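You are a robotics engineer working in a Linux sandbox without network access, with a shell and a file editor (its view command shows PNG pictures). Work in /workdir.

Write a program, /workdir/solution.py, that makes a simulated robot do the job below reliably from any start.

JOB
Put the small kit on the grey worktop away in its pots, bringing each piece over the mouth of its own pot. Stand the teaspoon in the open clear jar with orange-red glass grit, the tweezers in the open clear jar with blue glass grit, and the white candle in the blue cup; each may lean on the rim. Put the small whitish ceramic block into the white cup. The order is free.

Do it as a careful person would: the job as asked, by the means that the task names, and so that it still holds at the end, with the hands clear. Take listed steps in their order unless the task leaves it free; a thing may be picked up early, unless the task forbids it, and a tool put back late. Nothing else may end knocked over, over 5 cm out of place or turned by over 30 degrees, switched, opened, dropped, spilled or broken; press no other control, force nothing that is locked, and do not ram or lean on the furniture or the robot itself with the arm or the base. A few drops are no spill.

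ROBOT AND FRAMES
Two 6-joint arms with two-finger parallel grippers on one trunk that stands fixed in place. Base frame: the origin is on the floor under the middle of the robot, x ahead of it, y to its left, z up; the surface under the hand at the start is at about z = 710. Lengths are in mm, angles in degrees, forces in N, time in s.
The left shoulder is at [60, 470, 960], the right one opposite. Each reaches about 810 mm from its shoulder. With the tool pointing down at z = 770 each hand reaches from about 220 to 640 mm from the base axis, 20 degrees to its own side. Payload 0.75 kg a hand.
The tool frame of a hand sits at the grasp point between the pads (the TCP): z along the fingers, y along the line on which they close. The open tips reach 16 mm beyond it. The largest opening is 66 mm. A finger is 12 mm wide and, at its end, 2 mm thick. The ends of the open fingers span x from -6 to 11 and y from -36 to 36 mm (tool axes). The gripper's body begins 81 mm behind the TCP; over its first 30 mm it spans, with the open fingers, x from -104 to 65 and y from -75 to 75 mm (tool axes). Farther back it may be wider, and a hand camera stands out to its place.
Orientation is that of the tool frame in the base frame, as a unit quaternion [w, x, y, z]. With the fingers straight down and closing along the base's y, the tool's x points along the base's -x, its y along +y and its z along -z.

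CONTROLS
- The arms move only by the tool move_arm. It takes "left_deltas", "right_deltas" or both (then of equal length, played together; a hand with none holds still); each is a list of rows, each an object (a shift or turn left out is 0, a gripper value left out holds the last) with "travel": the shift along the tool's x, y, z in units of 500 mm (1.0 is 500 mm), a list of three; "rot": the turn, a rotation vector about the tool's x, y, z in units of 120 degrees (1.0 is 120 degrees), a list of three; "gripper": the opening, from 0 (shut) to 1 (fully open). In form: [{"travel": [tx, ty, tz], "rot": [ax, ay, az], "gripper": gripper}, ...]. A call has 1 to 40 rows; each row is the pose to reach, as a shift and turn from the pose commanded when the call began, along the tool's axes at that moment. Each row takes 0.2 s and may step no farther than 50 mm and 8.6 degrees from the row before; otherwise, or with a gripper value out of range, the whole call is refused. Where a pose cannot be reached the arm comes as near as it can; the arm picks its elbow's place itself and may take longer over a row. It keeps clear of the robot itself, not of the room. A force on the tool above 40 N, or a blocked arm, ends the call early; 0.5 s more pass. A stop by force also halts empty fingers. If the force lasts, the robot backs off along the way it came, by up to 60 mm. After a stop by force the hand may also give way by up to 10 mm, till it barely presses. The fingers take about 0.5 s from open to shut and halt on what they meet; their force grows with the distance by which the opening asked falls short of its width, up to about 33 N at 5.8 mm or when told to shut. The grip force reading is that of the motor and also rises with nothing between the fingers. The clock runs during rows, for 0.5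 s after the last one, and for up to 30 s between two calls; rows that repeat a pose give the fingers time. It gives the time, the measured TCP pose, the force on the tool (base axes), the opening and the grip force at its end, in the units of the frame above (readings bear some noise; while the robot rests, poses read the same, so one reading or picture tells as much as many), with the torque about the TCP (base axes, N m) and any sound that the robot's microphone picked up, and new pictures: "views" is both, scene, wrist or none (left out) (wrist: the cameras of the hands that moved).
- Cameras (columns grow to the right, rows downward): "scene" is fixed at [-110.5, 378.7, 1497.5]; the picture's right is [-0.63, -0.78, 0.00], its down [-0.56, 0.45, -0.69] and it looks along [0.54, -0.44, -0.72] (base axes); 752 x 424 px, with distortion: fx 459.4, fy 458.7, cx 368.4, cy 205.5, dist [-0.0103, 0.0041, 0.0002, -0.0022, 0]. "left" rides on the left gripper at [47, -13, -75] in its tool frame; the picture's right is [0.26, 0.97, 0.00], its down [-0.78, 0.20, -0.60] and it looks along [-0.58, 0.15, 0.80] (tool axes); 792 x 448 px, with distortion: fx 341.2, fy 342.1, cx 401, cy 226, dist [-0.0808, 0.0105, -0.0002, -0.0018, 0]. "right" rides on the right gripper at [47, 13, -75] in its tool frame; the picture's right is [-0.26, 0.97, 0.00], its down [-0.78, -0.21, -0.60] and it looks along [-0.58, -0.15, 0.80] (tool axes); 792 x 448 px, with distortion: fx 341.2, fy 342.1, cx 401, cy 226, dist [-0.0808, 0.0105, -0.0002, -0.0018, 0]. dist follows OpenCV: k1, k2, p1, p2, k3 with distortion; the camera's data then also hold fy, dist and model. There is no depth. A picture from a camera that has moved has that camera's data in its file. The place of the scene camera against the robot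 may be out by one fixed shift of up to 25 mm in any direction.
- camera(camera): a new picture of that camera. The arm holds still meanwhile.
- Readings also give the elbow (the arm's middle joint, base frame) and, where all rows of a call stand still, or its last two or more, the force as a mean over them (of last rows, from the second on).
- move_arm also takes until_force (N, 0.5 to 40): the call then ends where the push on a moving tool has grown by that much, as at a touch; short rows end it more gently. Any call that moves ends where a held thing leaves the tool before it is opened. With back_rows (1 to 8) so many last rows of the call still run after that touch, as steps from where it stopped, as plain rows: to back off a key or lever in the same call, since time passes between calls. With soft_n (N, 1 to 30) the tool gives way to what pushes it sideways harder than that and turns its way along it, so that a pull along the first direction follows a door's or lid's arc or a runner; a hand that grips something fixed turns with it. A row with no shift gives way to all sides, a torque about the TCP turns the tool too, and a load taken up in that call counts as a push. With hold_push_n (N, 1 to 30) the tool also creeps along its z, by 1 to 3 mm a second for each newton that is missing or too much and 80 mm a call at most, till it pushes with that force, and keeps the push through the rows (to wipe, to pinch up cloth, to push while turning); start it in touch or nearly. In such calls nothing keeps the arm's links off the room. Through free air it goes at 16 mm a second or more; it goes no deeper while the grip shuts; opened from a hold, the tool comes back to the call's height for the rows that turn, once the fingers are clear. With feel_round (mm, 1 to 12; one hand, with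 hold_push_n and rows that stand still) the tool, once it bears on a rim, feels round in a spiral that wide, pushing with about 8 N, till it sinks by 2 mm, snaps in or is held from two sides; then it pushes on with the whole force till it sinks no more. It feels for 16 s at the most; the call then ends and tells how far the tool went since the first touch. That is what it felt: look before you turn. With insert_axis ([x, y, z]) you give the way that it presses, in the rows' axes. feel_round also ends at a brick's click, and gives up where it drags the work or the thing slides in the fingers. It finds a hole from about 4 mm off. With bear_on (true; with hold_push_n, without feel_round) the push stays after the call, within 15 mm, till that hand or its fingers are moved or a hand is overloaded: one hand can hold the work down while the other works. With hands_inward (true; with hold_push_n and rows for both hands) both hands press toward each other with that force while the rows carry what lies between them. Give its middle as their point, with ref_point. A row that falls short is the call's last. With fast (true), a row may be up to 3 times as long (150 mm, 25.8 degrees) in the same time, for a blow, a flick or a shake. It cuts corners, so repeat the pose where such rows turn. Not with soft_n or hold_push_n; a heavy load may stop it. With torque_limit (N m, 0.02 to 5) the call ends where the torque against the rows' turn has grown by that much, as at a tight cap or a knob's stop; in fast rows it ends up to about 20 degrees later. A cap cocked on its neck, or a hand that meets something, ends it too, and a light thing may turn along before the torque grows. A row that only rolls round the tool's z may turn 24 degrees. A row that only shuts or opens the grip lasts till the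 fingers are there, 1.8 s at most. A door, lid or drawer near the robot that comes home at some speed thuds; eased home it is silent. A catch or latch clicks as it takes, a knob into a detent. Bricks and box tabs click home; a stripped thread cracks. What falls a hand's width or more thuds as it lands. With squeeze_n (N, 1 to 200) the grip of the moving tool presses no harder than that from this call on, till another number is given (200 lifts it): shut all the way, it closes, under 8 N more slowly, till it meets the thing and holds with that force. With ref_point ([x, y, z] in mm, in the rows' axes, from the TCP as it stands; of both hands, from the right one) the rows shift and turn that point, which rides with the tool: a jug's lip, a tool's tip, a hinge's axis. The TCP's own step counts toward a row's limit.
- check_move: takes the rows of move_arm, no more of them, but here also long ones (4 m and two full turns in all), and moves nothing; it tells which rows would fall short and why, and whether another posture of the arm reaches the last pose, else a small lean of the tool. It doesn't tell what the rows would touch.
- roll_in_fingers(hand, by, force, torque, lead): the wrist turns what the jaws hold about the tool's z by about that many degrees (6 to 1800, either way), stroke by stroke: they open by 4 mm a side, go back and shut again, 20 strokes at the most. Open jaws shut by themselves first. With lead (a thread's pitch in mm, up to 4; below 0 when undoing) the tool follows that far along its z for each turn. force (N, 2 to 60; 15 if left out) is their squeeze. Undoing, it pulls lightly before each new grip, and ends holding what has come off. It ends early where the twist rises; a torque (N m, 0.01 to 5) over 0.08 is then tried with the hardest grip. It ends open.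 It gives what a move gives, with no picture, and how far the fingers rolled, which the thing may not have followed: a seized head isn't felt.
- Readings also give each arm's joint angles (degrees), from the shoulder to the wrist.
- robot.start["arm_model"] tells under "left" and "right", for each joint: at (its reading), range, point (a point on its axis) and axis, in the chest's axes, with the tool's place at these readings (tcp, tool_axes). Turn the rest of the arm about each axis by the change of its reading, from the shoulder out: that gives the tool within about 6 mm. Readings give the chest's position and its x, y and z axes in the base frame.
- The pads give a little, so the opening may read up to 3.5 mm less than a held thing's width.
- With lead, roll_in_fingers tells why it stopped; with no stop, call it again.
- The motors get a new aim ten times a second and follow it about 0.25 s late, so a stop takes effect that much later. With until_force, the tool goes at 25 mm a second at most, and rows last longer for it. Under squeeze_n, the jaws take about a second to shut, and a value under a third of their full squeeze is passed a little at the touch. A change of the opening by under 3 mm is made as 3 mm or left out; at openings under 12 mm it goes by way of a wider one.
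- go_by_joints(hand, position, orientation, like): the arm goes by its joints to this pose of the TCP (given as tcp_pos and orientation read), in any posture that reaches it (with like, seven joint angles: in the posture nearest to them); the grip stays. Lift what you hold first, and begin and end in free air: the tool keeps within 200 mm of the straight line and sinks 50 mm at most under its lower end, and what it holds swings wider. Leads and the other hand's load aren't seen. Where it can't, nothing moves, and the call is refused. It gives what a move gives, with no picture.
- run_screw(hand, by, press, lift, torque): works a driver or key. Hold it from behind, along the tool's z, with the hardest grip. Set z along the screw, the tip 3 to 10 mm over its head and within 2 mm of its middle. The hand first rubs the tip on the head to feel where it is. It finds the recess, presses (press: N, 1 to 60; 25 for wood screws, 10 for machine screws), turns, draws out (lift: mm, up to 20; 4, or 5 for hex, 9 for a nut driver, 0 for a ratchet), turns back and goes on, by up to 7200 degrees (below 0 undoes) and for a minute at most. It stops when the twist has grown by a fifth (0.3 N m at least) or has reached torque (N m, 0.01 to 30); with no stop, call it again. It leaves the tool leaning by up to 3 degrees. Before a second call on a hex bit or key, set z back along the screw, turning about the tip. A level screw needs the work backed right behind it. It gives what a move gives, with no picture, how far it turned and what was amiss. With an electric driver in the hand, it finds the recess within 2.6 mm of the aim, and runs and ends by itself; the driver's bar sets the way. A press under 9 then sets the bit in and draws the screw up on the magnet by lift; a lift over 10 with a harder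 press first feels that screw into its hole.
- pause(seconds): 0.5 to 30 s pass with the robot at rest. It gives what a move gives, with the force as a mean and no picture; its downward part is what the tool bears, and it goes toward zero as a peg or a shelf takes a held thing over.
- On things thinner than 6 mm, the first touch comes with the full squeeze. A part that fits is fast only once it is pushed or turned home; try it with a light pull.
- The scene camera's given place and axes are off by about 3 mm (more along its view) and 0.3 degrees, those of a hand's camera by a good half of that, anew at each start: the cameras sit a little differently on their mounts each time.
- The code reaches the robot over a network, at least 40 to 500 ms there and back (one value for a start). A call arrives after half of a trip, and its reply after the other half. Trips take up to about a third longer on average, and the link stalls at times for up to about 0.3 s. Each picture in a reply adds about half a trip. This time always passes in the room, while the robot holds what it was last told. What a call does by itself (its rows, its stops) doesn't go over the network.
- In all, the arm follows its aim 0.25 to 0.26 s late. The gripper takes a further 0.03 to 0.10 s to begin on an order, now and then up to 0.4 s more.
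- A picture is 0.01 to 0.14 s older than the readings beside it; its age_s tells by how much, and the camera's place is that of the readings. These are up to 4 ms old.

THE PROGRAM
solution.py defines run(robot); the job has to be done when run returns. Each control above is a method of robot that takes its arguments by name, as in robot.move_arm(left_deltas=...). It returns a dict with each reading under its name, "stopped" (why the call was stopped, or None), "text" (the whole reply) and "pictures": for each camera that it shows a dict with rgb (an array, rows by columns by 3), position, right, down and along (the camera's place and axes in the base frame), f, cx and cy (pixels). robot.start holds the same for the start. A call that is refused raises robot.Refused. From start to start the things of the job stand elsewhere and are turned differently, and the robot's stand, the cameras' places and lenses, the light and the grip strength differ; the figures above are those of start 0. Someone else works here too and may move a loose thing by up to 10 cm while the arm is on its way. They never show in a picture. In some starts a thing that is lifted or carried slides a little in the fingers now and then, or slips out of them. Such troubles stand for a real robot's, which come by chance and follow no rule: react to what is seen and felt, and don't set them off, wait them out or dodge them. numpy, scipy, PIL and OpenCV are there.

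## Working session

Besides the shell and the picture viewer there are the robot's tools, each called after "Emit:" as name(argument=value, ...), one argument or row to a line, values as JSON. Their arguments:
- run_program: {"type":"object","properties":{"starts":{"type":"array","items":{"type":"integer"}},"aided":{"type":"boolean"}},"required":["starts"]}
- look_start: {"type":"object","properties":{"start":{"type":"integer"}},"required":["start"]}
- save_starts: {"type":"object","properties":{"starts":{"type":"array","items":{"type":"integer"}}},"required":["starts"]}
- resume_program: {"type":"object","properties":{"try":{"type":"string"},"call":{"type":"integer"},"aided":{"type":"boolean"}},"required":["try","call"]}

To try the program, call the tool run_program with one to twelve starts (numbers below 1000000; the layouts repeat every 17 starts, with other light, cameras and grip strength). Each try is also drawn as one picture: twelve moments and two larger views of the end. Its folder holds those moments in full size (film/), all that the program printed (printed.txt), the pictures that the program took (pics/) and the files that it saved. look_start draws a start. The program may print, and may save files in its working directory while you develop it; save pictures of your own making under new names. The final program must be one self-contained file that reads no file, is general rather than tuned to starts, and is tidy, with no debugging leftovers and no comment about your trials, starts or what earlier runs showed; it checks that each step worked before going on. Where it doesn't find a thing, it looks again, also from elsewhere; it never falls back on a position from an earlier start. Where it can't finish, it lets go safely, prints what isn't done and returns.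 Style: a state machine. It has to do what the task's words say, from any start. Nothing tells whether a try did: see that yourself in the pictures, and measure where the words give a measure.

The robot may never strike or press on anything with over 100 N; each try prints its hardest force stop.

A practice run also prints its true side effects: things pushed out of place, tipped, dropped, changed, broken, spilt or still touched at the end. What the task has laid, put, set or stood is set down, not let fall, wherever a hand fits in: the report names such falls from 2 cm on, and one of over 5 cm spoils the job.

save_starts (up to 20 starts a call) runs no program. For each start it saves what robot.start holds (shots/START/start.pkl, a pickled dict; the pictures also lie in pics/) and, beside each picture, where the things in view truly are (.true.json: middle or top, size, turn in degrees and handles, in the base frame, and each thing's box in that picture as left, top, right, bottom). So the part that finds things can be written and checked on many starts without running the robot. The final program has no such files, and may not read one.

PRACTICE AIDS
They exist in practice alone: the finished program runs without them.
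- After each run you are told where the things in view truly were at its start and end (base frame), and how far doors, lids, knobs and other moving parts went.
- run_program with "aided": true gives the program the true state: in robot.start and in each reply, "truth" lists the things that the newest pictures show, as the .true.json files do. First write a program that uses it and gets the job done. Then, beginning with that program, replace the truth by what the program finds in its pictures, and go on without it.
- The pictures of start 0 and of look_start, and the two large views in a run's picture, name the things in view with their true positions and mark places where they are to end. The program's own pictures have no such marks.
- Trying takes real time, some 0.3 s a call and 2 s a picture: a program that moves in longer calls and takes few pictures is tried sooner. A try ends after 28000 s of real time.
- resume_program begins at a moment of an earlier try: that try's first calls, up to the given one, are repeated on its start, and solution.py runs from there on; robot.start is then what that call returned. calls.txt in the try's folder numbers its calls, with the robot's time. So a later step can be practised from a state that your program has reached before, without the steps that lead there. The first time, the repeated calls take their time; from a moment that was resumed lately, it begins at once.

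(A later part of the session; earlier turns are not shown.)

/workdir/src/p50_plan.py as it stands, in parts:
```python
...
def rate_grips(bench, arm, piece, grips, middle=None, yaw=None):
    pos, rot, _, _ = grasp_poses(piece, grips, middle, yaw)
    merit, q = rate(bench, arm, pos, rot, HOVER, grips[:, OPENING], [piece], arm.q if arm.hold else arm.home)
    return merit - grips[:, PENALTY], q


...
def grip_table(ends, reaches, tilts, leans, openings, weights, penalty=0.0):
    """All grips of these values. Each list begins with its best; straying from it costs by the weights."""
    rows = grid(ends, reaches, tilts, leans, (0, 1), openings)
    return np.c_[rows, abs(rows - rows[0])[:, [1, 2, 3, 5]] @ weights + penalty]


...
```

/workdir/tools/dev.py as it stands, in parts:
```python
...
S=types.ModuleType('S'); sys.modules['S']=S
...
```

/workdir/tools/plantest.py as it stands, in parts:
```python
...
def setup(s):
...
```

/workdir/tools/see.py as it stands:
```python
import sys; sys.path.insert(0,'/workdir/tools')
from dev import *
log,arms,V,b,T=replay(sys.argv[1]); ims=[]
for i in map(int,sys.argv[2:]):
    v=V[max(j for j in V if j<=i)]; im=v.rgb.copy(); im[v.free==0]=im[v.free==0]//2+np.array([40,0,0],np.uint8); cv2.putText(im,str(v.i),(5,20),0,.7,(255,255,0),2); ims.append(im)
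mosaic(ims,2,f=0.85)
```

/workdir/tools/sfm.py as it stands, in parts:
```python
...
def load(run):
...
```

```bash
cd /workdir && export OMP_NUM_THREADS=1; cat > tools/tr.py <<'E'
"""tr.py run hand piece first last: readings and the piece's truth per call"""
import sys,pickle
run,h,name=sys.argv[1:4]; log=pickle.load(open(f'/workdir/runs/{run}/log.pkl','rb'))
for i in range(int(sys.argv[4]),min(len(log),int(sys.argv[5])+1)):
    n,k,r=log[i]; t=[(t['centre'],t['yaw'],t['tilt'],t['foot_top_z']) for t in r.get('truth') or [] if t['name']==name]
    print(i,n[:4],len(k.get(h+'_deltas',[])),r[h+'_tcp_pos'],r[h+'_ft_force'],r[h+'_gripper_width'],r[h+'_grip_force'],*t,(r.get('stopped') or '')[:20])
E
python3 tools/tr.py 015_start19 left tweezers 149 164 | sed 's/\.0\b//g'; python3 tools/tr.py 015_start36 left tweezers 150 162| sed 's/\.0\b//g'; python3 tools/see.py 015_start36 147 150
```

```text
149 move 1 [430.7, 128.1, 738.1] [-3.8, 4.7, 6.3] 22.2 0.1 ([435, 112, 711], 86, 0, [710, 712]) 
150 move 4 [429.3, 130.3, 731.7] [1.4, -2.8, 8.3] 22.2 0 ([435, 112, 711], 86, 0, [710, 712]) 
151 move 1 [429.5, 130.3, 731.8] [-16.1, 15.3, 13.8] 22.9 1.7 ([435, 112, 711], 86, 0, [710, 712]) 
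152 move 1 [429.7, 130.2, 731.7] [-19.7, 18.2, 17.2] 23.1 2.1 ([435, 112, 711], 86, 0, [710, 712]) 
153 move 1 [429.5, 130.3, 731.7] [0.6, -1.8, 2.8] 22.7 1 ([435, 112, 711], 86, 0, [710, 712]) 
154 move 1 [429.4, 130.1, 731.8] [1.4, -1.9, -1.1] 12.8 0.1 ([435, 112, 711], 86, 0, [710, 712]) 
155 move 2 [429.6, 129.9, 730.3] [-12.8, 13, 8.7] 12.8 0.1 ([436, 112, 711], 86, 0, [710, 712]) 
156 move 1 [429.9, 129.9, 730.2] [-16.6, 16.6, 13] 13.2 1.2 ([436, 112, 711], 86, 0, [710, 712]) 
157 move 1 [430, 129.9, 730.2] [-17.9, 16.4, 16] 13.2 1.7 ([436, 112, 711], 86, 0, [710, 712]) 
158 move 1 [430, 129.9, 730.2] [-1.1, -0.6, 2.8] 13.2 0.9 ([436, 112, 711], 86, 0, [710, 712]) 
159 move 1 [430, 129.5, 730.3] [1.5, -2.2, 0.7] 7.7 33 ([438, 112, 711], 88, 2, [710, 713]) 
160 move 12 [430.5, 131.8, 821] [-2.1, 1.9, -10.1] 7.5 33.4 ([437, 113, 802], 89, 3, [799, 804]) 
161 move 1 [430, 131.8, 830.2] [-1.1, 2.5, -9.4] 7.5 32.4 ([436, 112, 811], 89, 3, [808, 814]) 
162 go_b 0 [362.7, 124.8, 827.3] [-10.3, 12.6, 1.1] 0 25.4 ([384, 79, 711], 60, 0, [710, 712]) stopped (left hand):
163 move 1 [363, 124.7, 827.1] [0.6, 2.2, -0.9] 22 0.1 ([384, 79, 711], 60, 0, [710, 712]) 
164 paus 0 [363, 124.7, 827.1] [-1.2, 2.8, -1.1] 22 0 ([384, 79, 711], 60, 0, [710, 712]) 
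150 move 4 [428.2, 131.6, 731.7] [-2.1, -0.2, 9.5] 21.8 0.6 ([435, 112, 711], 86, 0, [710, 712]) 
151 move 1 [429.6, 131, 732] [-12.4, 9.4, 15.6] 22.4 2.5 ([435, 112, 711], 86, 0, [710, 712]) 
152 move 1 [430.3, 130.5, 731.7] [-14.5, 14.4, 15.7] 22.1 1 ([435, 112, 711], 86, 0, [710, 712]) 
153 move 1 [430.2, 130.5, 731.8] [4.1, -5.8, 0.4] 22.1 1.5 ([435, 112, 711], 86, 0, [710, 712]) 
154 move 1 [430.6, 130.4, 732] [3.7, -4, -2.6] 13.1 0.1 ([436, 112, 711], 86, 0, [710, 712]) 
155 move 2 [429.6, 130.2, 730.3] [-9.6, 9.5, 9.8] 13.1 0.1 ([436, 112, 711], 86, 0, [710, 712]) 
156 move 1 [430, 130.1, 730.3] [-16.6, 16.3, 14.6] 13.8 1.5 ([436, 112, 711], 86, 0, [710, 712]) 
157 move 1 [430.1, 130.1, 730.3] [-15.1, 16.5, 18.6] 13.8 2 ([436, 112, 711], 86, 0, [710, 712]) 
158 move 1 [430.8, 129.6, 730.8] [2.8, -2.4, 1.2] 13.1 0 ([437, 112, 711], 85, 0, [710, 712]) 
159 move 1 [430.4, 129.5, 730.8] [-4.1, 5.3, 1] 7.7 21.9 ([437, 112, 712], 86, 3, [710, 714]) 
160 move 12 [430.5, 131.2, 819.9] [-2.6, 2.2, -9.9] 0.6 21.9 ([439, 112, 802], 88, 50, [790, 814]) 
161 move 1 [430.2, 131.2, 820.6] [-2.9, 2.3, -9.6] 21.8 0.1 ([369, 114, 711], 81, 0, [710, 712]) 
162 paus 0 [430.2, 131.2, 820.6] [-3.2, 2.9, -9.2] 21.8 0.1 ([369, 114, 711], 81, 0, [710, 712]) 
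```

View /workdir/view/a.png

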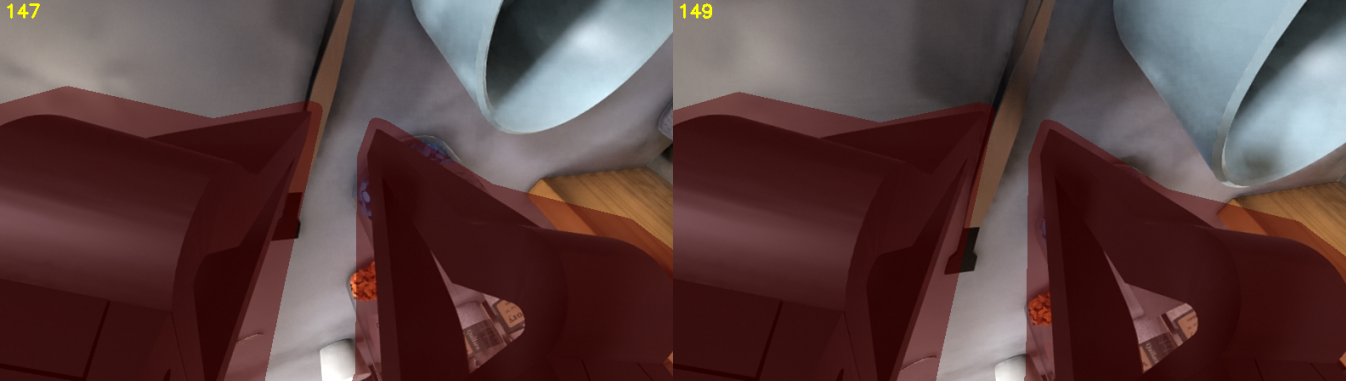

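```bash
cd /workdir && export OMP_NUM_THREADS=1; cat > /tmp/g.py <<'E'
import sys; sys.path.insert(0,'/workdir/tools')
from plantest import *
import collections
C=collections.Counter()
for s in (19,24,36,22,31):
    log=pickle.load(open(f'/workdir/runs/015_start{s}/log.pkl','rb'))
    for n,k,r in log[:99]:
        for h in('left','right'):
            if r[h+'_gripper_width']<3: C[r[h+'_gripper_width']]+=1
print(sorted(C.items()))
J=setup(2); b=J.bench; p=[p for p in J.pieces if p.name=='tweezers'][0]
G=S.grip_table((0,),(150,135,122,105,90,75,65,55,42,30),(0,-8,8,-16,16,-24,24,-32,32,-40,40,-48,48),(0,-5,5,-10,10,-20,20),(22,),(0,0,0,0))
for a in J.arms:
    m,q=S.rate_grips(b,a,p,G)
    for lean in(0,5,10,20):
        k=[k for k in np.argsort(-m) if abs(G[k,3])==lean and np.isfinite(m[k])][:4]
        print(a.name,lean,[(G[j,1:5].astype(int).tolist(),round(m[j],1)) for j in k])
E
python3 /tmp/g.py | sed 's/np.float64//g'
```

```text
[(0.0, 225)]
left 0 []
left 5 []
left 10 [([90, -32, -10, 1], (2.4))]
left 20 [([150, 16, -20, 0], (15.1)), ([150, 16, -20, 1], (13.1)), ([90, -32, -20, 1], (9.2)), ([55, -8, -20, 1], (8.4))]
right 0 [([105, 40, 0, 1], (-2.8))]
right 5 [([105, 40, -5, 0], (0.3)), ([135, 24, -5, 1], (-0.4)), ([122, 32, -5, 1], (-0.6)), ([150, 16, -5, 1], (-0.9))]
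right 10 [([150, 16, -10, 0], (7.4)), ([135, 24, -10, 0], (6.5)), ([122, 32, -10, 0], (5.8)), ([150, 16, -10, 1], (5.1))]
right 20 [([150, 24, -20, 1], (19.0)), ([135, 32, -20, 1], (18.8)), ([150, 24, -20, 0], (18.5)), ([135, 32, -20, 0], (17.1))]
```

```bash
cd /workdir && ls && wc -l src/*.py
```

```text
build.py
pics
runs
shots
solution.py
src
start0
tools
view
   44 src/dev_log.py
   93 src/p10_base.py
  212 src/p20_arm.py
  174 src/p30_view.py
   80 src/p35_shape.py
  219 src/p40_bench.py
  298 src/p45_sight.py
  322 src/p50_plan.py
  375 src/p60_job.py
   39 src/x_common.py
   25 src/x_survey.py
   55 src/x_survey2.py
   93 src/x_try1.py
 2029 total
```

```bash
cd /workdir && cat src/p10_base.py && cat src/p50_plan.py
```

```text
"""Put the small kit on the worktop away in its pots.

The arms first photograph the bench and work out the zero errors of their joints from the
pictures. Then each piece is found, gripped, turned upright, checked over its pot with the
other hand's camera, lowered to the pot's floor and let go.

Lengths are in mm and angles in degrees. Poses are true poses in the base frame.
"""
import itertools
from dataclasses import dataclass
from enum import Enum

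import cv2
import numpy as np
from scipy.spatial.transform import Rotation

TABLE_Z = 710.0
FULL_OPENING = 66.0
HOVER = 90.0
OVER_RIM = 28.0
UP = np.array([0.0, 0.0, 1.0])
TOOL_DOWN = np.diag([-1.0, 1.0, -1.0])
FINGERTIPS = np.array([(x, y, 17.0) for x in (-4.0, 7.0) for y in (-1.0, 1.0)])

# A grip is a row of: which end of the piece is its foot, the distance from the foot, the tool's tilt
# toward the foot, its lean to the side, whether it is turned half round, the opening and a penalty.
END, REACH, TILT, LEAN, FLIP, OPENING, PENALTY = range(7)


class Trouble(Exception):
    """A step did not work out."""


class Stopped(Trouble):
    """The robot ended a move early."""


class Moved(Trouble):
    """A thing is not seen where it was."""


# ------------------------------------------------------------------ geometry

def norm(v):
    return np.linalg.norm(v, axis=-1)


def unit(v):
    return v / np.maximum(norm(v), 1e-9)[..., None]


def euler(axes, *angles):
    """Rotation matrices for turns about the moving axes; the angles may be arrays."""
    angles = np.stack(np.broadcast_arrays(*angles), -1)
    flat = Rotation.from_euler(axes, angles.reshape(-1, len(axes)), degrees=True)
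    return flat.as_matrix().reshape(angles.shape[:-1] + (3, 3))


def turn_matrix(rotvec):
    return Rotation.from_rotvec(rotvec, degrees=True).as_matrix()


def turn_vector(matrix):
    return Rotation.from_matrix(matrix).as_rotvec(degrees=True)


def wrap(angle, period=360.0):
    return (angle + period / 2) % period - period / 2


def heading(angle):
    """The level unit vector at this angle from the base's x."""
    a = np.radians(angle)
    return np.stack([np.cos(a), np.sin(a), 0 * a], -1)


def bearing(v):
    return np.degrees(np.arctan2(v[..., 1], v[..., 0]))


def ring(centre, radius, count=24):
    return centre + radius * heading(np.arange(count) * 360.0 / count)


def grid(*axes):
    return np.array(list(itertools.product(*axes)), float)


def carried(points, pos, rot):
    """Points given in a tool's frame, in the base frame; pos and rot may be stacks."""
    return pos[..., None, :] + points @ np.swapaxes(rot, -1, -2)


# ------------------------------------------------------------------ planning

GOOD_MERIT = 8.0
JOINT_WEIGHTS = np.array([2, 2, 2, 1, 1, 0.5])


@dataclass
class Hold:
    """How a piece sits in a hand, in tool axes: its frame, its foot and the way from top to foot."""
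    piece: Piece
    pos: np.ndarray
    rot: np.ndarray
    foot: np.ndarray
    axis: np.ndarray

    @property
    def radius(self):
        return self.piece.width / 2

    def points(self):
        return self.foot - np.linspace(0, self.piece.span, 9)[:, None] * self.axis

    @property
    def pivot(self):
        return self.foot - self.axis * (self.foot @ self.axis)

    def swung(self, turn):
        """The hold after the piece has turned about the grip."""
        shift = self.pivot - turn @ self.pivot
        return Hold(self.piece, turn @ self.pos + shift, turn @ self.rot, turn @ self.foot + shift, turn @ self.axis)

    def upright(self, foot, yaw):
        """The tool's pose that stands the piece on this point."""
        tilt = np.degrees(np.arctan2(self.axis[0], self.axis[2]))
        rot = euler("Z", yaw) @ TOOL_DOWN @ euler("Y", -tilt)
        return foot - rot @ self.foot, rot


@dataclass
class Plan:
    """A straight move down, as postures from its top to its end, and how good it is."""
    merit: float = -np.inf
    arm: Arm = None
    postures: np.ndarray = None
    grip: np.ndarray = None
    shifting: bool = False


def grasp_poses(piece, grips, middle=None, yaw=None):
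    """The tool's poses for grips, and the foot and axis of the piece in the base frame."""
    middle, yaw = (piece.pos, piece.yaw) if middle is None else (middle, yaw)
    end, reach, tilt, lean, flip, opening, _ = np.moveaxis(grips, -1, 0)
    yaw = yaw + end * (90 if piece.standing else 180)
    rot = euler("Z", yaw + 180) @ TOOL_DOWN @ euler("XYZ", lean, tilt, 180 * flip)
    if piece.standing:
        return middle + reach[..., None] * UP, rot, middle, -UP
    axis = heading(yaw)
    foot = middle + axis * piece.length / 2 + UP * piece.height / 2
    tips = carried(FINGERTIPS + np.multiply.outer(opening / 2, FINGERTIPS * [0, 1, 0]), np.zeros(3), rot)
    pos = foot - reach[..., None] * axis - tips.mean(-2)
    pos[..., 2] = TABLE_Z - tips[..., 2].min(-1)
    return pos, rot, foot, axis


def hold_for(piece, grip):
    pos, rot, foot, axis = grasp_poses(piece, grip, UP * TABLE_Z, 0.0)
    return Hold(piece, (UP * TABLE_Z - pos) @ rot, rot.T, (foot - pos) @ rot, axis @ rot)


def rate(bench, arm, pos, rot, height, opening, ignore, start):
    """Merits and postures for straight moves down to these poses from `height` above them.

    The merit is the clearance in mm, less some points for a long way from the posture `start`,
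    and for coming near a joint's stop, a stretched elbow or a straight wrist.
    """
    line = pos[:, None] + np.array([height, height / 2, 0])[:, None] * UP
    q = np.stack([arm.solve(line, rot[:, None], branch) for branch in (1, -1)], 1)
    with np.errstate(invalid="ignore"):
        bend = np.minimum(abs(q[..., 4]), abs(q[..., 4] - arm.zero[4]))
        ease = np.min([arm.leeway(q) - 4, 2 * (bend - 8), q[..., 2] - arm.crank - 22], 0).min(-1)
        ease = np.minimum(ease, 30 - abs(np.diff(q, axis=2)).max((2, 3)))
        effort = 0.3 * np.maximum(16 - ease, 0) + norm((q[:, :, 0] - start) * JOINT_WEIGHTS) / 100
        effort = np.where(ease > 0, effort, np.inf)
    q, effort = q[np.arange(len(q)), effort.argmin(1)], effort.min(1)
    gap, able = np.zeros(len(q)), np.isfinite(effort)
    if able.any():
        opening = np.broadcast_to(opening, len(q))[able, None]
        gap[able] = bench.clearance(arm, q[able], opening, ignore=ignore, others=[arm.partner.home]).min(-1)
    return np.where(gap > 3, np.minimum(gap, 20) + 0.1 * np.minimum(gap, 50) - effort, -np.inf), q


def rate_grips(bench, arm, piece, grips, middle=None, yaw=None):
    pos, rot, _, _ = grasp_poses(piece, grips, middle, yaw)
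    merit, q = rate(bench, arm, pos, rot, HOVER, grips[:, OPENING], [piece], arm.q if arm.hold else arm.home)
    return merit - grips[:, PENALTY], q


def plan_place(bench, arm, hold, start, yaws=np.arange(0.0, 360.0, 10.0)):
    """From over the pot's mouth down to its floor."""
    piece, pot = hold.piece, hold.piece.pot
    depth = pot.floor + piece.drop
    pos, rot = hold.upright(pot.pos + depth * UP, yaws)
    merit, q = rate(bench, arm, pos, rot, pot.height + OVER_RIM - depth, piece.gape,
                    [piece, pot] if piece.standing else [piece], start)
    return Plan(merit.max(), arm, q[np.argmax(merit)])


def plan_pick(bench, piece):
    """The best pick, judged together with the placing that its hold allows."""
    best = Plan()
    for arm in bench.arms:
        merits, postures = rate_grips(bench, arm, piece, piece.grips)
        for k in np.argsort(-merits):
            if merits[k] <= best.merit:
                break
            grip = piece.grips[k]
            placing = plan_place(bench, arm, hold_for(piece, grip), postures[k, 0])
            merit = min(merits[k], placing.merit - grip[PENALTY])
            if merit > best.merit:
                best = Plan(merit, arm, postures[k], grip)
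    return best


def plan_shift(bench, piece):
    """The best pick that only serves to lay the piece elsewhere."""
    plans = []
    for arm in bench.arms:
        merits, postures = rate_grips(bench, arm, piece, piece.shifts)
        k = np.argmax(merits)
        plans.append(Plan(merits[k], arm, postures[k], piece.shifts[k], shifting=True))
    return max(plans, key=lambda plan: plan.merit)


def plan_grip(bench, piece):
    """A pick that leads straight to the pot if there is a good one, else the better of the two kinds."""
    direct = plan_pick(bench, piece)
    if direct.merit >= GOOD_MERIT:
        return direct
    shift = plan_shift(bench, piece)
    return shift if shift.merit - 3 - 4 * piece.shifted > direct.merit else direct


def plan_lay(bench, arm, piece, grip):
    """Where to lay a held piece so that it can be gripped well; also returns its place and yaw."""
    spots = grid(np.arange(bench.edge_x + 50, bench.shelf_x - 60, 35), np.arange(-455, 456, 35),
                 np.arange(0, 360, 30))
    middle, yaw = np.c_[spots[:, :2], np.full(len(spots), TABLE_Z)], spots[:, 2]
    body = middle[:, None] + heading(yaw)[:, None] * np.linspace(-0.5, 0.5, 5)[:, None] * piece.length
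    room = np.minimum(bench.distance(body, [piece]), body[..., 0] - bench.edge_x).min(1)
    cost = norm(middle - arm.pos) / 40 + np.maximum(70 - room, 0) / 5
    keep = [k for k in np.argsort(cost) if room[k] > 30][:400]
    middle, yaw, cost = middle[keep], yaw[keep], cost[keep]
    merits, postures = rate_grips(bench, arm, piece, np.tile(grip, (len(keep), 1)), middle, yaw)
    again = np.full(len(keep), -np.inf)
    for other, flip in itertools.product(bench.arms, (0, 1)):
        best = np.r_[piece.grips[0, :4], flip, piece.grips[0, OPENING], 0]
        placing = plan_place(bench, other, hold_for(piece, best), other.home).merit
        if placing > GOOD_MERIT:
            picking, _ = rate_grips(bench, other, piece, np.tile(best, (len(keep), 1)), middle, yaw)
            again = np.maximum(again, np.minimum(picking, placing))
    total = np.minimum(merits + grip[PENALTY], 18) + np.clip(again, -20, 22) - cost
    if not np.isfinite(total).any():
        raise Trouble(f"no spot to lay the {piece.name}")
    k = np.argmax(total)
    return Plan(merits[k], arm, postures[k], grip), middle[k], yaw[k]


def plan_watch(bench, placing, piece, shunned):
    """Postures, best first, from which the other hand sees the pot and the piece over it from the side.

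    `shunned` are places of the camera that have not served.
    """
    holder, arm, pot = placing.arm, placing.arm.partner, piece.pot
    foot = pot.pos + (pot.height + OVER_RIM) * UP
    top = foot + piece.span * UP
    middle = (pot.pos + top) / 2
    sights = np.r_[np.linspace(pot.pos, top, 6), np.linspace(foot, (foot + top) / 2, 5),
                   ring(pot.pos, pot.width / 2, 4), ring(foot + 25 * UP, 55, 4)]
    turn, distance, slope, spin, nod = grid(np.arange(0, 360, 15), (250, 310, 380), (24, 38),
                                            np.arange(0, 360, 45), (8, 16, 23)).T
    gaze = euler("ZYZ", turn, 90 + slope, spin) @ euler("X", -nod)
    eye = middle - distance[:, None] * euler("ZY", turn, 90 + slope)[..., 2]
    rot = gaze @ arm.camera.tool_rot.T
    pos = eye - rot @ arm.camera.tool_pos
    pixels = arm.camera.pixels((sights - eye[:, None]) @ gaze).astype(np.float32)
    shown = cv2.remap(arm.camera.free, pixels, None, cv2.INTER_NEAREST)
    aside = abs(unit(middle - eye) @ holder.pose_at(placing.postures[0])[1][:, 1])
    fit = np.all([shown.mean(1) > 0.6, aside > 0.45] + [norm(eye - place) > 110 for place in shunned], 0)
    ranked = []
    for branch in (1, -1):
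        q = arm.solve(pos, rot, branch)
        good = np.flatnonzero(fit & (arm.leeway(q) > 4) & (abs(q[:, 4] - arm.zero[4]) > 10))
        if not len(good):
            continue
        q = q[good]
        gap = bench.clearance(arm, q, FULL_OPENING, others=[holder.q, *placing.postures])
        rays = sights + np.linspace(0.08, 0.8, 8)[:, None, None, None] * (eye[good, None] - sights)
        room = np.min([bench.distance(rays, [pot]), ball_gaps(rays, 0, all_balls(holder, holder.q)),
                       ball_gaps(rays, -15, all_balls(holder, placing.postures[0]))], 0)
        merit = (np.minimum(gap, 50) + np.minimum(arm.leeway(q), 15) + 200 * (shown[good] * (room.min(0) > 5)).mean(1)
                 + 60 * np.minimum(aside[good], 0.75) - abs(q[:, 3]) / 10 - distance[good] / 12)
        ranked += zip(merit[gap > 20], q[gap > 20])
    return [q for _, q in sorted(ranked, key=lambda entry: -entry[0])]


def connect(start, goal, ways, free):
    """A path from start to goal by some of the ways, grown from both ends; None if there is none."""
    trees = [[start]], [[goal]]
    for way in ways:
        links = []
        for tree in trees:
            nearest = sorted(tree[1:], key=lambda path: norm((path[-1] - way) * JOINT_WEIGHTS))[:3]
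            links.append(next((path + [way] for path in tree[:1] + nearest if free(path[-1], way)), None))
            if links[-1]:
                tree.append(links[-1])
        if all(links):
            path, short = links[0] + links[1][-2::-1], [0]
            while short[-1] < len(path) - 1:
                short.append(next((k for k in range(len(path) - 1, short[-1] + 1, -1)
                                   if free(path[short[-1]], path[k])), short[-1] + 1))
            return [path[k] for k in short[1:]]
    return None


def route(bench, arm, goal):
    """Postures that lead to the goal through free air; if possible, with a load that may swing or drop.

    Where the start or the goal has less room than is wanted, the way has to widen from there on.
    """
    def spare(q):
        away = norm((q[:, None] - ends) * JOINT_WEIGHTS)[..., None]
        needed = np.minimum(wanted, (end_gaps - 3 + widening * away).min(1))
        return (bench.travel_gaps(arm, q) - needed).min(1)

    def free(a, b):
        return spare(np.linspace(a, b, int(abs(b - a).max() / 4) + 2)).min() >= 0

    ends = np.array([arm.q, goal])
    end_gaps = bench.travel_gaps(arm, ends)
    if arm.leeway(goal) < 0 or end_gaps[1, 0] < 0:
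        raise Trouble(f"no room for the {arm.name} arm")
    chance = np.random.default_rng(0)
    spread = np.array([15, 20, 20, 30, 30, 30]) * chance.random((2000, 1)) * 2.5
    ways = arm.q + chance.random((2000, 1)) * (goal - arm.q) + chance.normal(size=(2000, 6)) * spread
    ways = ways[arm.leeway(ways) > 5]
    ways = ways[np.argsort(norm((ways[:, None] - ends) * JOINT_WEIGHTS).sum(1))]
    for wanted, widening, count in (((22, 10, 50), 0.3, 150), ((22, -999, -999), 0.3, 150),
                                    ((10, -999, -999), 0.1, 600)):
        if free(arm.q, goal):
            return [goal]
        roomy = ways[spare(ways) > 5]
        path = connect(arm.q, goal, np.r_[roomy[:count // 2], chance.permutation(roomy)[:count // 2]], free)
        if path:
            note("route", len(path), wanted)  #dev
            return path
    raise Trouble(f"no free way for the {arm.name} arm")


def travel(bench, arm, goal):
    for way in route(bench, arm, goal):
        legs = int((abs(way - arm.q) / [35, 35, 35, 70, 60, 100]).max()) + 1
        for q in np.linspace(arm.q, way, legs + 1)[1:]:
            arm.swing(q)


def park(bench, arm):
    if abs(arm.q - arm.home).max() > 4:
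        travel(bench, arm, arm.home)


def rise(bench, arm):
    """Lift the hand straight up till it is in free air, as far as the arm reaches."""
    line = arm.pos + np.arange(0.0, 170.0, 10.0)[:, None] * UP
    way = arm.solve(line, arm.rot, np.sign(arm.q[4]))
    smooth = np.r_[True, abs(np.diff(way, axis=0)).max(1) < 12]
    way = way[np.cumprod((arm.leeway(way) > 0) & smooth) > 0]
    if len(way) > 1:
        gaps = bench.travel_gaps(arm, way)
        height = np.minimum(gaps[:, 1] + 8, line[:len(way), 2] - TABLE_Z - HOVER + 18)
        arm.follow(way[1:np.argmax(np.minimum(gaps[:, 0], 18) + np.minimum(height, 18) / 10) + 1])


def grip_table(ends, reaches, tilts, leans, openings, weights, penalty=0.0):
    """All grips of these values. Each list begins with its best; straying from it costs by the weights."""
    rows = grid(ends, reaches, tilts, leans, (0, 1), openings)
    return np.c_[rows, abs(rows - rows[0])[:, [1, 2, 3, 5]] @ weights + penalty]


def make_things():
    """The pieces in the order in which they are put away, and all things from the plainest to the faintest."""
    orange = Pot("jar with orange-red grit", grit_shape("orange"), 67, 67, 114, mouth=29, floor=9)
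    blue = Pot("jar with blue grit", grit_shape("blue"), 67, 67, 114, mouth=29, floor=9)
    blue_cup = Pot("blue cup", cup_shape("teal"), 76, 76, 56, mouth=33, floor=4)
    white_cup = Pot("white cup", cup_shape("pale"), 76, 76, 56, mouth=33, floor=4)
    steep, tilts, leans = (15, 10, 20, 25, 30), (0, -8, 8, -16, 16, -24, 24, -32, 32), (0, -10, 10, -20, 20)
    tweezers = Piece(
        "tweezers", TWEEZERS, 159, 18, 5, pot=blue, girth=(0.8, 18), gape=34,
        grips=np.r_[grip_table((0,), (124,), steep, (0,), (28,), (0, 0.2, 0, 0)),
                    grip_table((0,), (150,), steep, (0,), (33,), (0, 0.2, 0, 0), 4),
                    grip_table((1,), (128,), steep, (0,), (28,), (0, 0.2, 0, 0), 5)],
        shifts=np.r_[grip_table((0,), (90, 75, 65, 55, 42), tilts, leans, (30, 22), (0.03, 0.08, 0.3, 0.15)),
                     grip_table((0,), (122, 105), tilts, (0,), (30, 21), (0, 0.08, 0, 0.15), 1)])
    teaspoon = Piece(
        "teaspoon", SPOON, 140, 29, 14, pot=orange, girth=(0.8, 12), gape=30,
        grips=grip_table((0,), (125, 129), (25, 15, 20, 30, 35), (0,), (28,), (1.2, 0.2, 0, 0)),
        shifts=grip_table((0,), (70, 55, 90, 110), tilts, leans, (28, 20), (0.05, 0.08, 0.3, 0.15)))
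    candle = Piece(
        "candle", CANDLE, 134, 18, 18, pot=blue_cup, girth=(13, 20), gape=42,
        grips=grip_table((0,), (85, 75, 100), (25, 5, 10, 15, 20, 35), (0, -12, 12), (38,), (0.03, 0.1, 0.15, 0)),
        shifts=grip_table((0,), (65, 45, 85, 30), tilts, leans, (38, 30), (0.05, 0.08, 0.15, 0.15)))
    on_end = dict(shape=block_shape(90, 26, 50), length=37, width=37, height=50, drop=2,
                  grips=grip_table((0, 1), (48,), tilts, (0,), (46,), (0, 0.2, 0, 0)),
                  shifts=grip_table((0, 1), (48, 56), tilts + (-45, 45), leans[:3], (46, 36), (0.4, 0.1, 0.5, 0.2)))
    on_side = dict(shape=block_shape(180, 50, 26), length=56, width=32, height=26, drop=16,
                   grips=grip_table((0,), (28,), tilts, (0,), (46,), (0, 0.2, 0, 0)),
                   shifts=grip_table((0,), (26,), tilts + (-45, 45), leans, (46, 39), (0, 0.1, 0.2, 0.15)))
    block = Piece("block", pot=white_cup, girth=(21, 28), gape=37, standing=True, **on_end)
    block.forms = [on_end, on_side]
    return ([block, tweezers, teaspoon, candle],
            [orange, blue, blue_cup, white_cup, candle, block, tweezers, teaspoon])
```

```bash
cd /workdir && cat src/p60_job.py
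```

```text
# ------------------------------------------------------------------ the job

WORKTOP_SPOTS = [(300, 340, 1100, -15, -17, 0), (340, 340, 1100, -15, -2, 0), (370, 340, 1100, -15, 12, 0),
                 (370, 120, 1080, -15, 6, 0), (330, 120, 1080, -15, -7, 0), (290, 130, 1060, -15, -16, 0)]
SHELF_SPOTS = [(330, 250, 980, 0, 10, 0), (320, 20, 990, -10, 15, 0), (330, 400, 960, -30, 10, 0),
               (350, 250, 940, 30, 20, 0), (350, 100, 940, -50, 25, 0), (350, 200, 940, -20, 30, -90),
               (350, 200, 940, -20, 30, 90), (380, 230, 940, -35, 75, 150), (380, 100, 940, -25, 70, 170),
               (380, 310, 950, 0, 65, 170)]
ELSEWHERE = np.array([(0, 0, 0, 0, 0, 0), (-20, -80, -50, 15, 0, 0), (0, 90, -40, -15, 4, 0)])

State = Enum("State", "SURVEY SEARCH CHOOSE APPROACH GRASP LAY WATCH CARRY LOWER RELEASE CHECK RECOVER FINISH DONE")


class Job:
    """The state machine. Each state is the method of its name, which returns the next state."""

    TRIES, TROUBLES = 9, 25

    def __init__(self, robot):
        self.robot = robot
        self.arms = [Arm(robot, "left"), Arm(robot, "right")]
        for arm, partner in zip(self.arms, self.arms[::-1]):
            arm.partner, arm.home = partner, arm.posture(*WORKTOP_SPOTS[0])
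            arm.camera = View(arm, robot.start["pictures"][arm.name])
        self.pieces, things = make_things()
        self.pots = [piece.pot for piece in self.pieces]
        self.bench = Bench(self.arms, things)
        self.piece = self.picking = self.placing = self.empty_pot = self.failed = None
        self.searches = self.troubles = self.slide = 0
        self.confirmed, self.poor_views, self.doubts = set(), [], []

    def run(self):
        state = State.SURVEY
        while state is not State.DONE:
            note("STATE", state.name, self.piece.name if self.piece else "")  #dev
            try:
                state = getattr(self, state.name.lower())()
            except Trouble as trouble:
                note("TROUBLE", trouble)  #dev
                print(f"{state.name.lower()}: {trouble}")
                self.failed, self.troubles = state, self.troubles + 1
                state = State.RECOVER if self.troubles < self.TROUBLES else State.FINISH

    # looking round

    def tour(self, spots, opening, offset):
        """Pictures from these spots, by one hand after the other; spots without room are left out."""
        views = []
        for arm in self.arms:
            park(self.bench, arm.partner)
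            park(self.bench, arm)
            arm.grip(opening)
            for spot in spots + offset:
                try:
                    travel(self.bench, arm, arm.posture(*spot))
                except Stopped:
                    raise
                except Trouble:
                    continue
                views.append(arm.look())
            park(self.bench, arm)
        return views

    def locate(self, views):
        """Find all things afresh. A piece that is found on the worktop is not in its pot.

        For what has to be on the worktop, a fainter sighting will do with each search; for a piece
        that was seen in its pot, it takes a very clear one. A filled pot stays an obstacle if it is missed.
        """
        sheets = [worktop_sheet(self.bench, view) for view in views]
        self.searches += 1
        for thing in self.bench.things:
            potted = thing in self.pieces and thing.pot.content is thing
            lenience = -0.12 * (thing in self.confirmed) if potted else 0.04 * (1 + self.searches)
            found = find(self.bench, sheets, thing, lenience)
            if found and potted:
                thing.pot.content = None
                self.confirmed.discard(thing)
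            elif not found and not (thing in self.pots and thing.content):
                thing.pos = None

    def survey(self):
        for arm in self.arms[::-1]:
            arm.swing(arm.home)
        views = [arm.camera for arm in self.arms]
        for offset in ELSEWHERE:
            views += self.tour(SHELF_SPOTS, FULL_OPENING, offset / 3)
            worktop = self.tour(WORKTOP_SPOTS, 0, offset)
            views += worktop
            try:
                find_furniture(self.bench, calibrate(self.arms, views), worktop)
            except Trouble as trouble:
                print(f"survey: {trouble}")
                continue
            EXTRA["cal"] = [np.r_[arm.zero, arm.mount, arm.shift] for arm in self.arms], self.bench.shelf_x, self.bench.edge_x  #dev
            self.locate(worktop)
            return State.CHOOSE
        return State.FINISH

    def search(self):
        self.locate(self.tour(WORKTOP_SPOTS, 0, ELSEWHERE[self.searches % len(ELSEWHERE)]))
        return State.CHOOSE

    def choose(self):
        """Take the first piece that no other piece is in the way of.

        Look round again while a thing is missing or no piece can be taken, and once more at the end.
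        """
        waiting = [piece for piece in self.pieces if piece.pot.content is None and piece.tries < self.TRIES]
        if any(thing.pos is None for thing in self.pots + waiting) and self.searches < len(ELSEWHERE):
            return State.SEARCH
        cleared = self.bench.with_only(self.pots)
        self.piece, self.picking = None, Plan()
        for piece in waiting:
            if piece.pos is None or piece.pot.pos is None:
                continue
            plan = plan_grip(self.bench, piece)
            hindered = plan.merit < GOOD_MERIT and plan_grip(cleared, piece).merit >= plan.merit + 3
            if not hindered or plan.merit > self.picking.merit:
                self.piece, self.picking = piece, plan
            if not hindered:
                break
        if self.piece is None:
            return State.SEARCH if self.searches < (len(ELSEWHERE) if waiting else 1) else State.FINISH
        note("plan", self.piece.name, self.picking.arm.name, self.picking.grip, self.picking.merit, self.picking.shifting)  #dev
        self.searches = 0
        return State.APPROACH

    # picking up

    def approach(self):
        """Come down round the piece, and see at each stage that it and its neighbours are in place."""
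        bench, piece, arm = self.bench, self.piece, self.picking.arm
        park(bench, arm.partner)
        arm.grip(self.picking.grip[OPENING])
        travel(bench, arm, self.picking.postures[0])
        for height, tolerance in ((HOVER, 13), (32, 10), (5, 7)):
            pos, rot, _, _ = grasp_poses(piece, self.picking.grip)
            arm.glide(pos + height * UP, rot)
            if norm(pos + height * UP - arm.pos) > 12:
                piece.disfavour(self.picking.grip, END, FLIP)
                piece.disfavour(self.picking.grip, REACH, TILT)
                raise Trouble(f"the {arm.name} hand fell short of the {piece.name}")
            sheet = worktop_sheet(bench, arm.look())
            note("at", height, arm.pos - pos - height * UP, true_state(self.robot, piece))  #dev
            for pot in self.pots:
                if height == HOVER and pot.pos is not None:
                    recheck(bench, sheet, pot, piece.name)
            sighting = recheck(bench, sheet, piece, height)
            if sighting and sighting.contrast > 0.55:
                piece.put(sighting.place, lengthwise=height == HOVER or piece.standing)
            if norm(grasp_poses(piece, self.picking.grip)[0] - pos) > tolerance:
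                raise Moved(f"the {piece.name} is not where it was")
        return State.GRASP

    def grasp(self):
        """Grip and lift. A grip that fails is less favoured from then on."""
        piece, arm, grip = self.piece, self.picking.arm, self.picking.grip
        pos, rot, _, _ = grasp_poses(piece, grip)
        if piece.standing:
            arm.settle(pos, rot)
        else:
            arm.touch_down(pos, rot)
            if grip[LEAN]:
                arm.grip(grip[OPENING] - 9)
                arm.touch_down(pos, rot, 2.5)
        try:
            arm.grip(0)
        except Stopped:
            arm.grip(0)
        note("shut", arm.opening, arm.pos - pos, np.array(self.robot.last[arm.name + "_ft_force"]))  #dev
        if not piece.girth[0] < arm.opening < piece.girth[1]:
            piece.disfavour(grip, REACH)
            raise Trouble(f"the fingers shut to {arm.opening:.0f} mm on the {piece.name}")
        arm.hold, piece.pos = hold_for(piece, grip), None
        self.poor_views, self.doubts = [], []
        arm.glide(pos + HOVER * UP, rot)
        rise(self.bench, arm)
        return State.LAY if self.picking.shifting else State.WATCH

    def lay(self):
        """Lay the piece on a free spot, where it can be gripped well."""
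        piece, arm = self.piece, self.picking.arm
        park(self.bench, arm.partner)
        laying, middle, yaw = plan_lay(self.bench, arm, piece, self.picking.grip)
        travel(self.bench, arm, laying.postures[0])
        pos, rot, _, _ = grasp_poses(piece, self.picking.grip, middle, yaw)
        arm.glide(pos + 12 * UP, rot)
        arm.touch_down(pos, rot, -7.0, 0.0)
        self.let_go(arm, self.picking.grip[OPENING])
        piece.put(np.r_[middle[:2], yaw])
        piece.shifted += 1
        rise(self.bench, arm)
        return State.CHOOSE if self.picking.shifting else State.SEARCH

    def let_go(self, arm, opening):
        arm.hold = None
        arm.grip(opening)
        self.robot.pause(seconds=1.0)

    # putting away

    def pot_in_place(self, view):
        """Whether the pot is seen where it stood. Once two views doubt that, its place is sought in them."""
        pot, sheet = self.piece.pot, worktop_sheet(self.bench, view)
        try:
            recheck(self.bench, sheet, pot, ("watch", len(self.doubts)))
        except Moved:
            self.doubts.append(sheet)
            self.poor_views.append(view.pos)
            if len(self.doubts) == 2:
                if not find(self.bench, self.doubts, pot):
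                    raise
                self.doubts, self.poor_views = [], []
                self.piece.tries += 1
            return False
        self.doubts = []
        return True

    def watch(self):
        """Post the other hand where it sees the pot, and take a picture of the pot while it is empty."""
        bench, arm = self.bench, self.picking.arm
        self.placing = plan_place(bench, arm, arm.hold, arm.q)
        note("placing", self.placing.merit, self.placing.postures[0])  #dev
        if self.placing.merit == -np.inf or self.piece.tries >= self.TRIES:
            raise Trouble(f"the {self.piece.name} can't be brought to its pot")
        arm.partner.grip(FULL_OPENING)
        for q in plan_watch(bench, self.placing, self.piece, self.poor_views)[:12]:
            try:
                travel(bench, arm.partner, q)
            except Stopped:
                raise
            except Trouble:
                continue
            self.empty_pot = arm.partner.look()
            return State.CARRY if self.pot_in_place(self.empty_pot) else State.WATCH
        raise Trouble(f"no view of the {self.piece.pot.name}")

    def watch_again(self):
        self.piece.tries += 1
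        rise(self.bench, self.picking.arm)
        park(self.bench, self.picking.arm)
        return State.WATCH

    def measure_swing(self, view):
        """How far the piece has turned in the fingers, from the other hand's view; None if it isn't made out."""
        arm, hold = self.picking.arm, self.picking.arm.hold
        normal = unit(arm.rot[:, 1] * [1, 1, 0])
        sheet = change_sheet(self.empty_pot, view, arm.pos + arm.rot @ hold.points().mean(0), normal, self.piece)
        swing, slide, _, contrast, seen = fit_upright(sheet, self.piece.shape, arm.pos + arm.rot @ hold.pos,
                                                      arm.rot @ hold.rot, arm.pos + arm.rot @ hold.pivot, (70, 48, 4))
        note("hold", arm.opening, arm.pos + arm.rot @ hold.foot - self.piece.pot.pos, true_state(self.robot, self.piece))  #dev
        if contrast < 0.3 or seen < 0.5:
            return None
        self.slide = slide
        return swing * normal @ arm.rot

    def carry(self):
        """Bring the piece upright over the pot's mouth, and correct for how it sits in the fingers."""
        bench, piece, arm = self.bench, self.piece, self.picking.arm
        travel(bench, arm, self.placing.postures[0])
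        self.slide = 0.0
        for _ in range(4):
            arm.settle(*arm.pose_at(self.placing.postures[0]))
            view = arm.partner.look()
            if not looks_unmoved(self.empty_pot, view, piece.pot):
                return self.watch_again()
            swing = np.zeros(3) if piece.standing else self.measure_swing(view)
            if swing is None and not self.poor_views:
                self.poor_views.append(view.pos)
                return self.watch_again()
            if swing is None or norm(swing) < min(6.5, np.degrees(12 / norm(arm.hold.foot))):
                return State.LOWER
            arm.hold = arm.hold.swung(turn_matrix(swing))
            self.placing = plan_place(bench, arm, arm.hold, arm.q, bearing(arm.rot[:, 1]) + np.array([-90.0]))
            if self.placing.merit == -np.inf:
                return self.watch_again()
        raise Trouble(f"the {piece.name} doesn't come to rest over its pot")

    def lower(self):
        """Down to the mouth and, if the pot is still there, on till the piece stands on its floor."""
        piece, pot, arm = self.piece, self.piece.pot, self.picking.arm
        pos, rot = arm.pose_at(self.placing.postures[-1])
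        reserve = 12 + np.clip(self.slide, 0, 12)
        for height in (pot.height - pot.floor - piece.drop + reserve, reserve):
            arm.glide(pos + height * UP, rot, 5.0)
            if not looks_unmoved(self.empty_pot, arm.partner.look(), pot):
                return self.watch_again()
        way = arm.solve(pos - np.arange(0.0, 22.0)[:, None] * UP, rot, np.sign(arm.q[4]))
        room = self.bench.clearance(arm, way, piece.gape, ignore=[pot] if piece.standing else []) > 4
        arm.touch_down(pos, rot, 4 - reserve, np.cumprod(room & (arm.leeway(way) > 0)).sum())
        note("down", arm.pos - pos, true_state(self.robot, self.piece))  #dev
        return State.RELEASE

    def release(self):
        arm = self.picking.arm
        self.let_go(arm, self.piece.gape)
        self.piece.pot.content = self.piece
        arm.glide(*arm.pose_at(self.placing.postures[0]), 6.0)
        return State.CHECK

    def check(self):
        """See that the piece has stayed in its pot; if it isn't seen there, look round."""
        piece, pot, arm = self.piece, self.piece.pot, self.picking.arm
        rise(self.bench, arm)
        park(self.bench, arm)
        view = arm.partner.look()
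        park(self.bench, arm.partner)
        foot = pot.pos + pot.floor * UP
        sheet = change_sheet(self.empty_pot, view, foot + piece.span / 2 * UP,
                             unit((view.pos - foot) * [1, 1, 0]), piece)
        if piece.standing:
            mouth = ring(foot + piece.span * UP, piece.width / 2)
            contrast = sheet.sample(sheet.cues["pale"], mouth[None]).mean()
        else:
            hold = hold_for(piece, self.picking.grip)
            pos, rot = hold.upright(foot, bearing(arm.pose_at(self.placing.postures[0])[1][:, 1]) - 90)
            contrast = fit_upright(sheet, piece.shape, pos + rot @ hold.pos, rot @ hold.rot, foot, (36, 6, 20))[3]
        note("check", float(contrast), true_state(self.robot, piece))  #dev
        if contrast < 0.3:
            return State.SEARCH
        self.confirmed.add(piece)
        return State.CHOOSE

    # trouble, and the end

    def recover(self):
        """Set down what is still held, get the hands clear and look round again."""
        if self.bench.edge_x is None:
            return State.SURVEY if self.troubles < 3 else State.FINISH
        if self.piece:
            piece, arm = self.piece, self.picking.arm
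            piece.tries += 1
            if not arm.empty and self.failed not in (State.LAY, State.RECOVER):
                rise(self.bench, arm)
                self.picking.shifting = False
                return State.LAY
            over_pot = (self.failed in (State.CARRY, State.LOWER)
                        and norm((arm.pos - piece.pot.pos)[:2]) < piece.pot.width / 2)
            self.set_down(arm)
            if over_pot:
                piece.pot.content = piece
                return State.CHECK
        for arm in self.arms:
            rise(self.bench, arm)
        return State.SEARCH

    def set_down(self, arm):
        """Let go of whatever is in the fingers, as low as it goes at this spot."""
        if not arm.empty:
            line = arm.pos - np.arange(0.0, 400.0, 6.0)[:, None] * UP
            way = arm.solve(line, arm.rot, np.sign(arm.q[4]))
            room = (arm.leeway(way) > 0) & (self.bench.clearance(arm, way, arm.opening, arm.hold) > 3)
            arm.follow(way[np.cumprod(room) > 0])
        self.let_go(arm, self.picking.grip[OPENING])

    def finish(self):
        for arm in self.arms:
            try:
                if arm.hold:
                    self.set_down(arm)
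                rise(self.bench, arm)
                park(self.bench, arm)
            except Trouble as trouble:
                print(f"finish: {trouble}")
        for piece in self.pieces:
            if piece.pot.content is None:
                print(f"Not done: the {piece.name} is not in the {piece.pot.name}.")
            elif piece not in self.confirmed:
                print(f"Not confirmed: the {piece.name} was not seen in the {piece.pot.name}.")
        return State.DONE


def run(robot):
    Job(robot).run()
```

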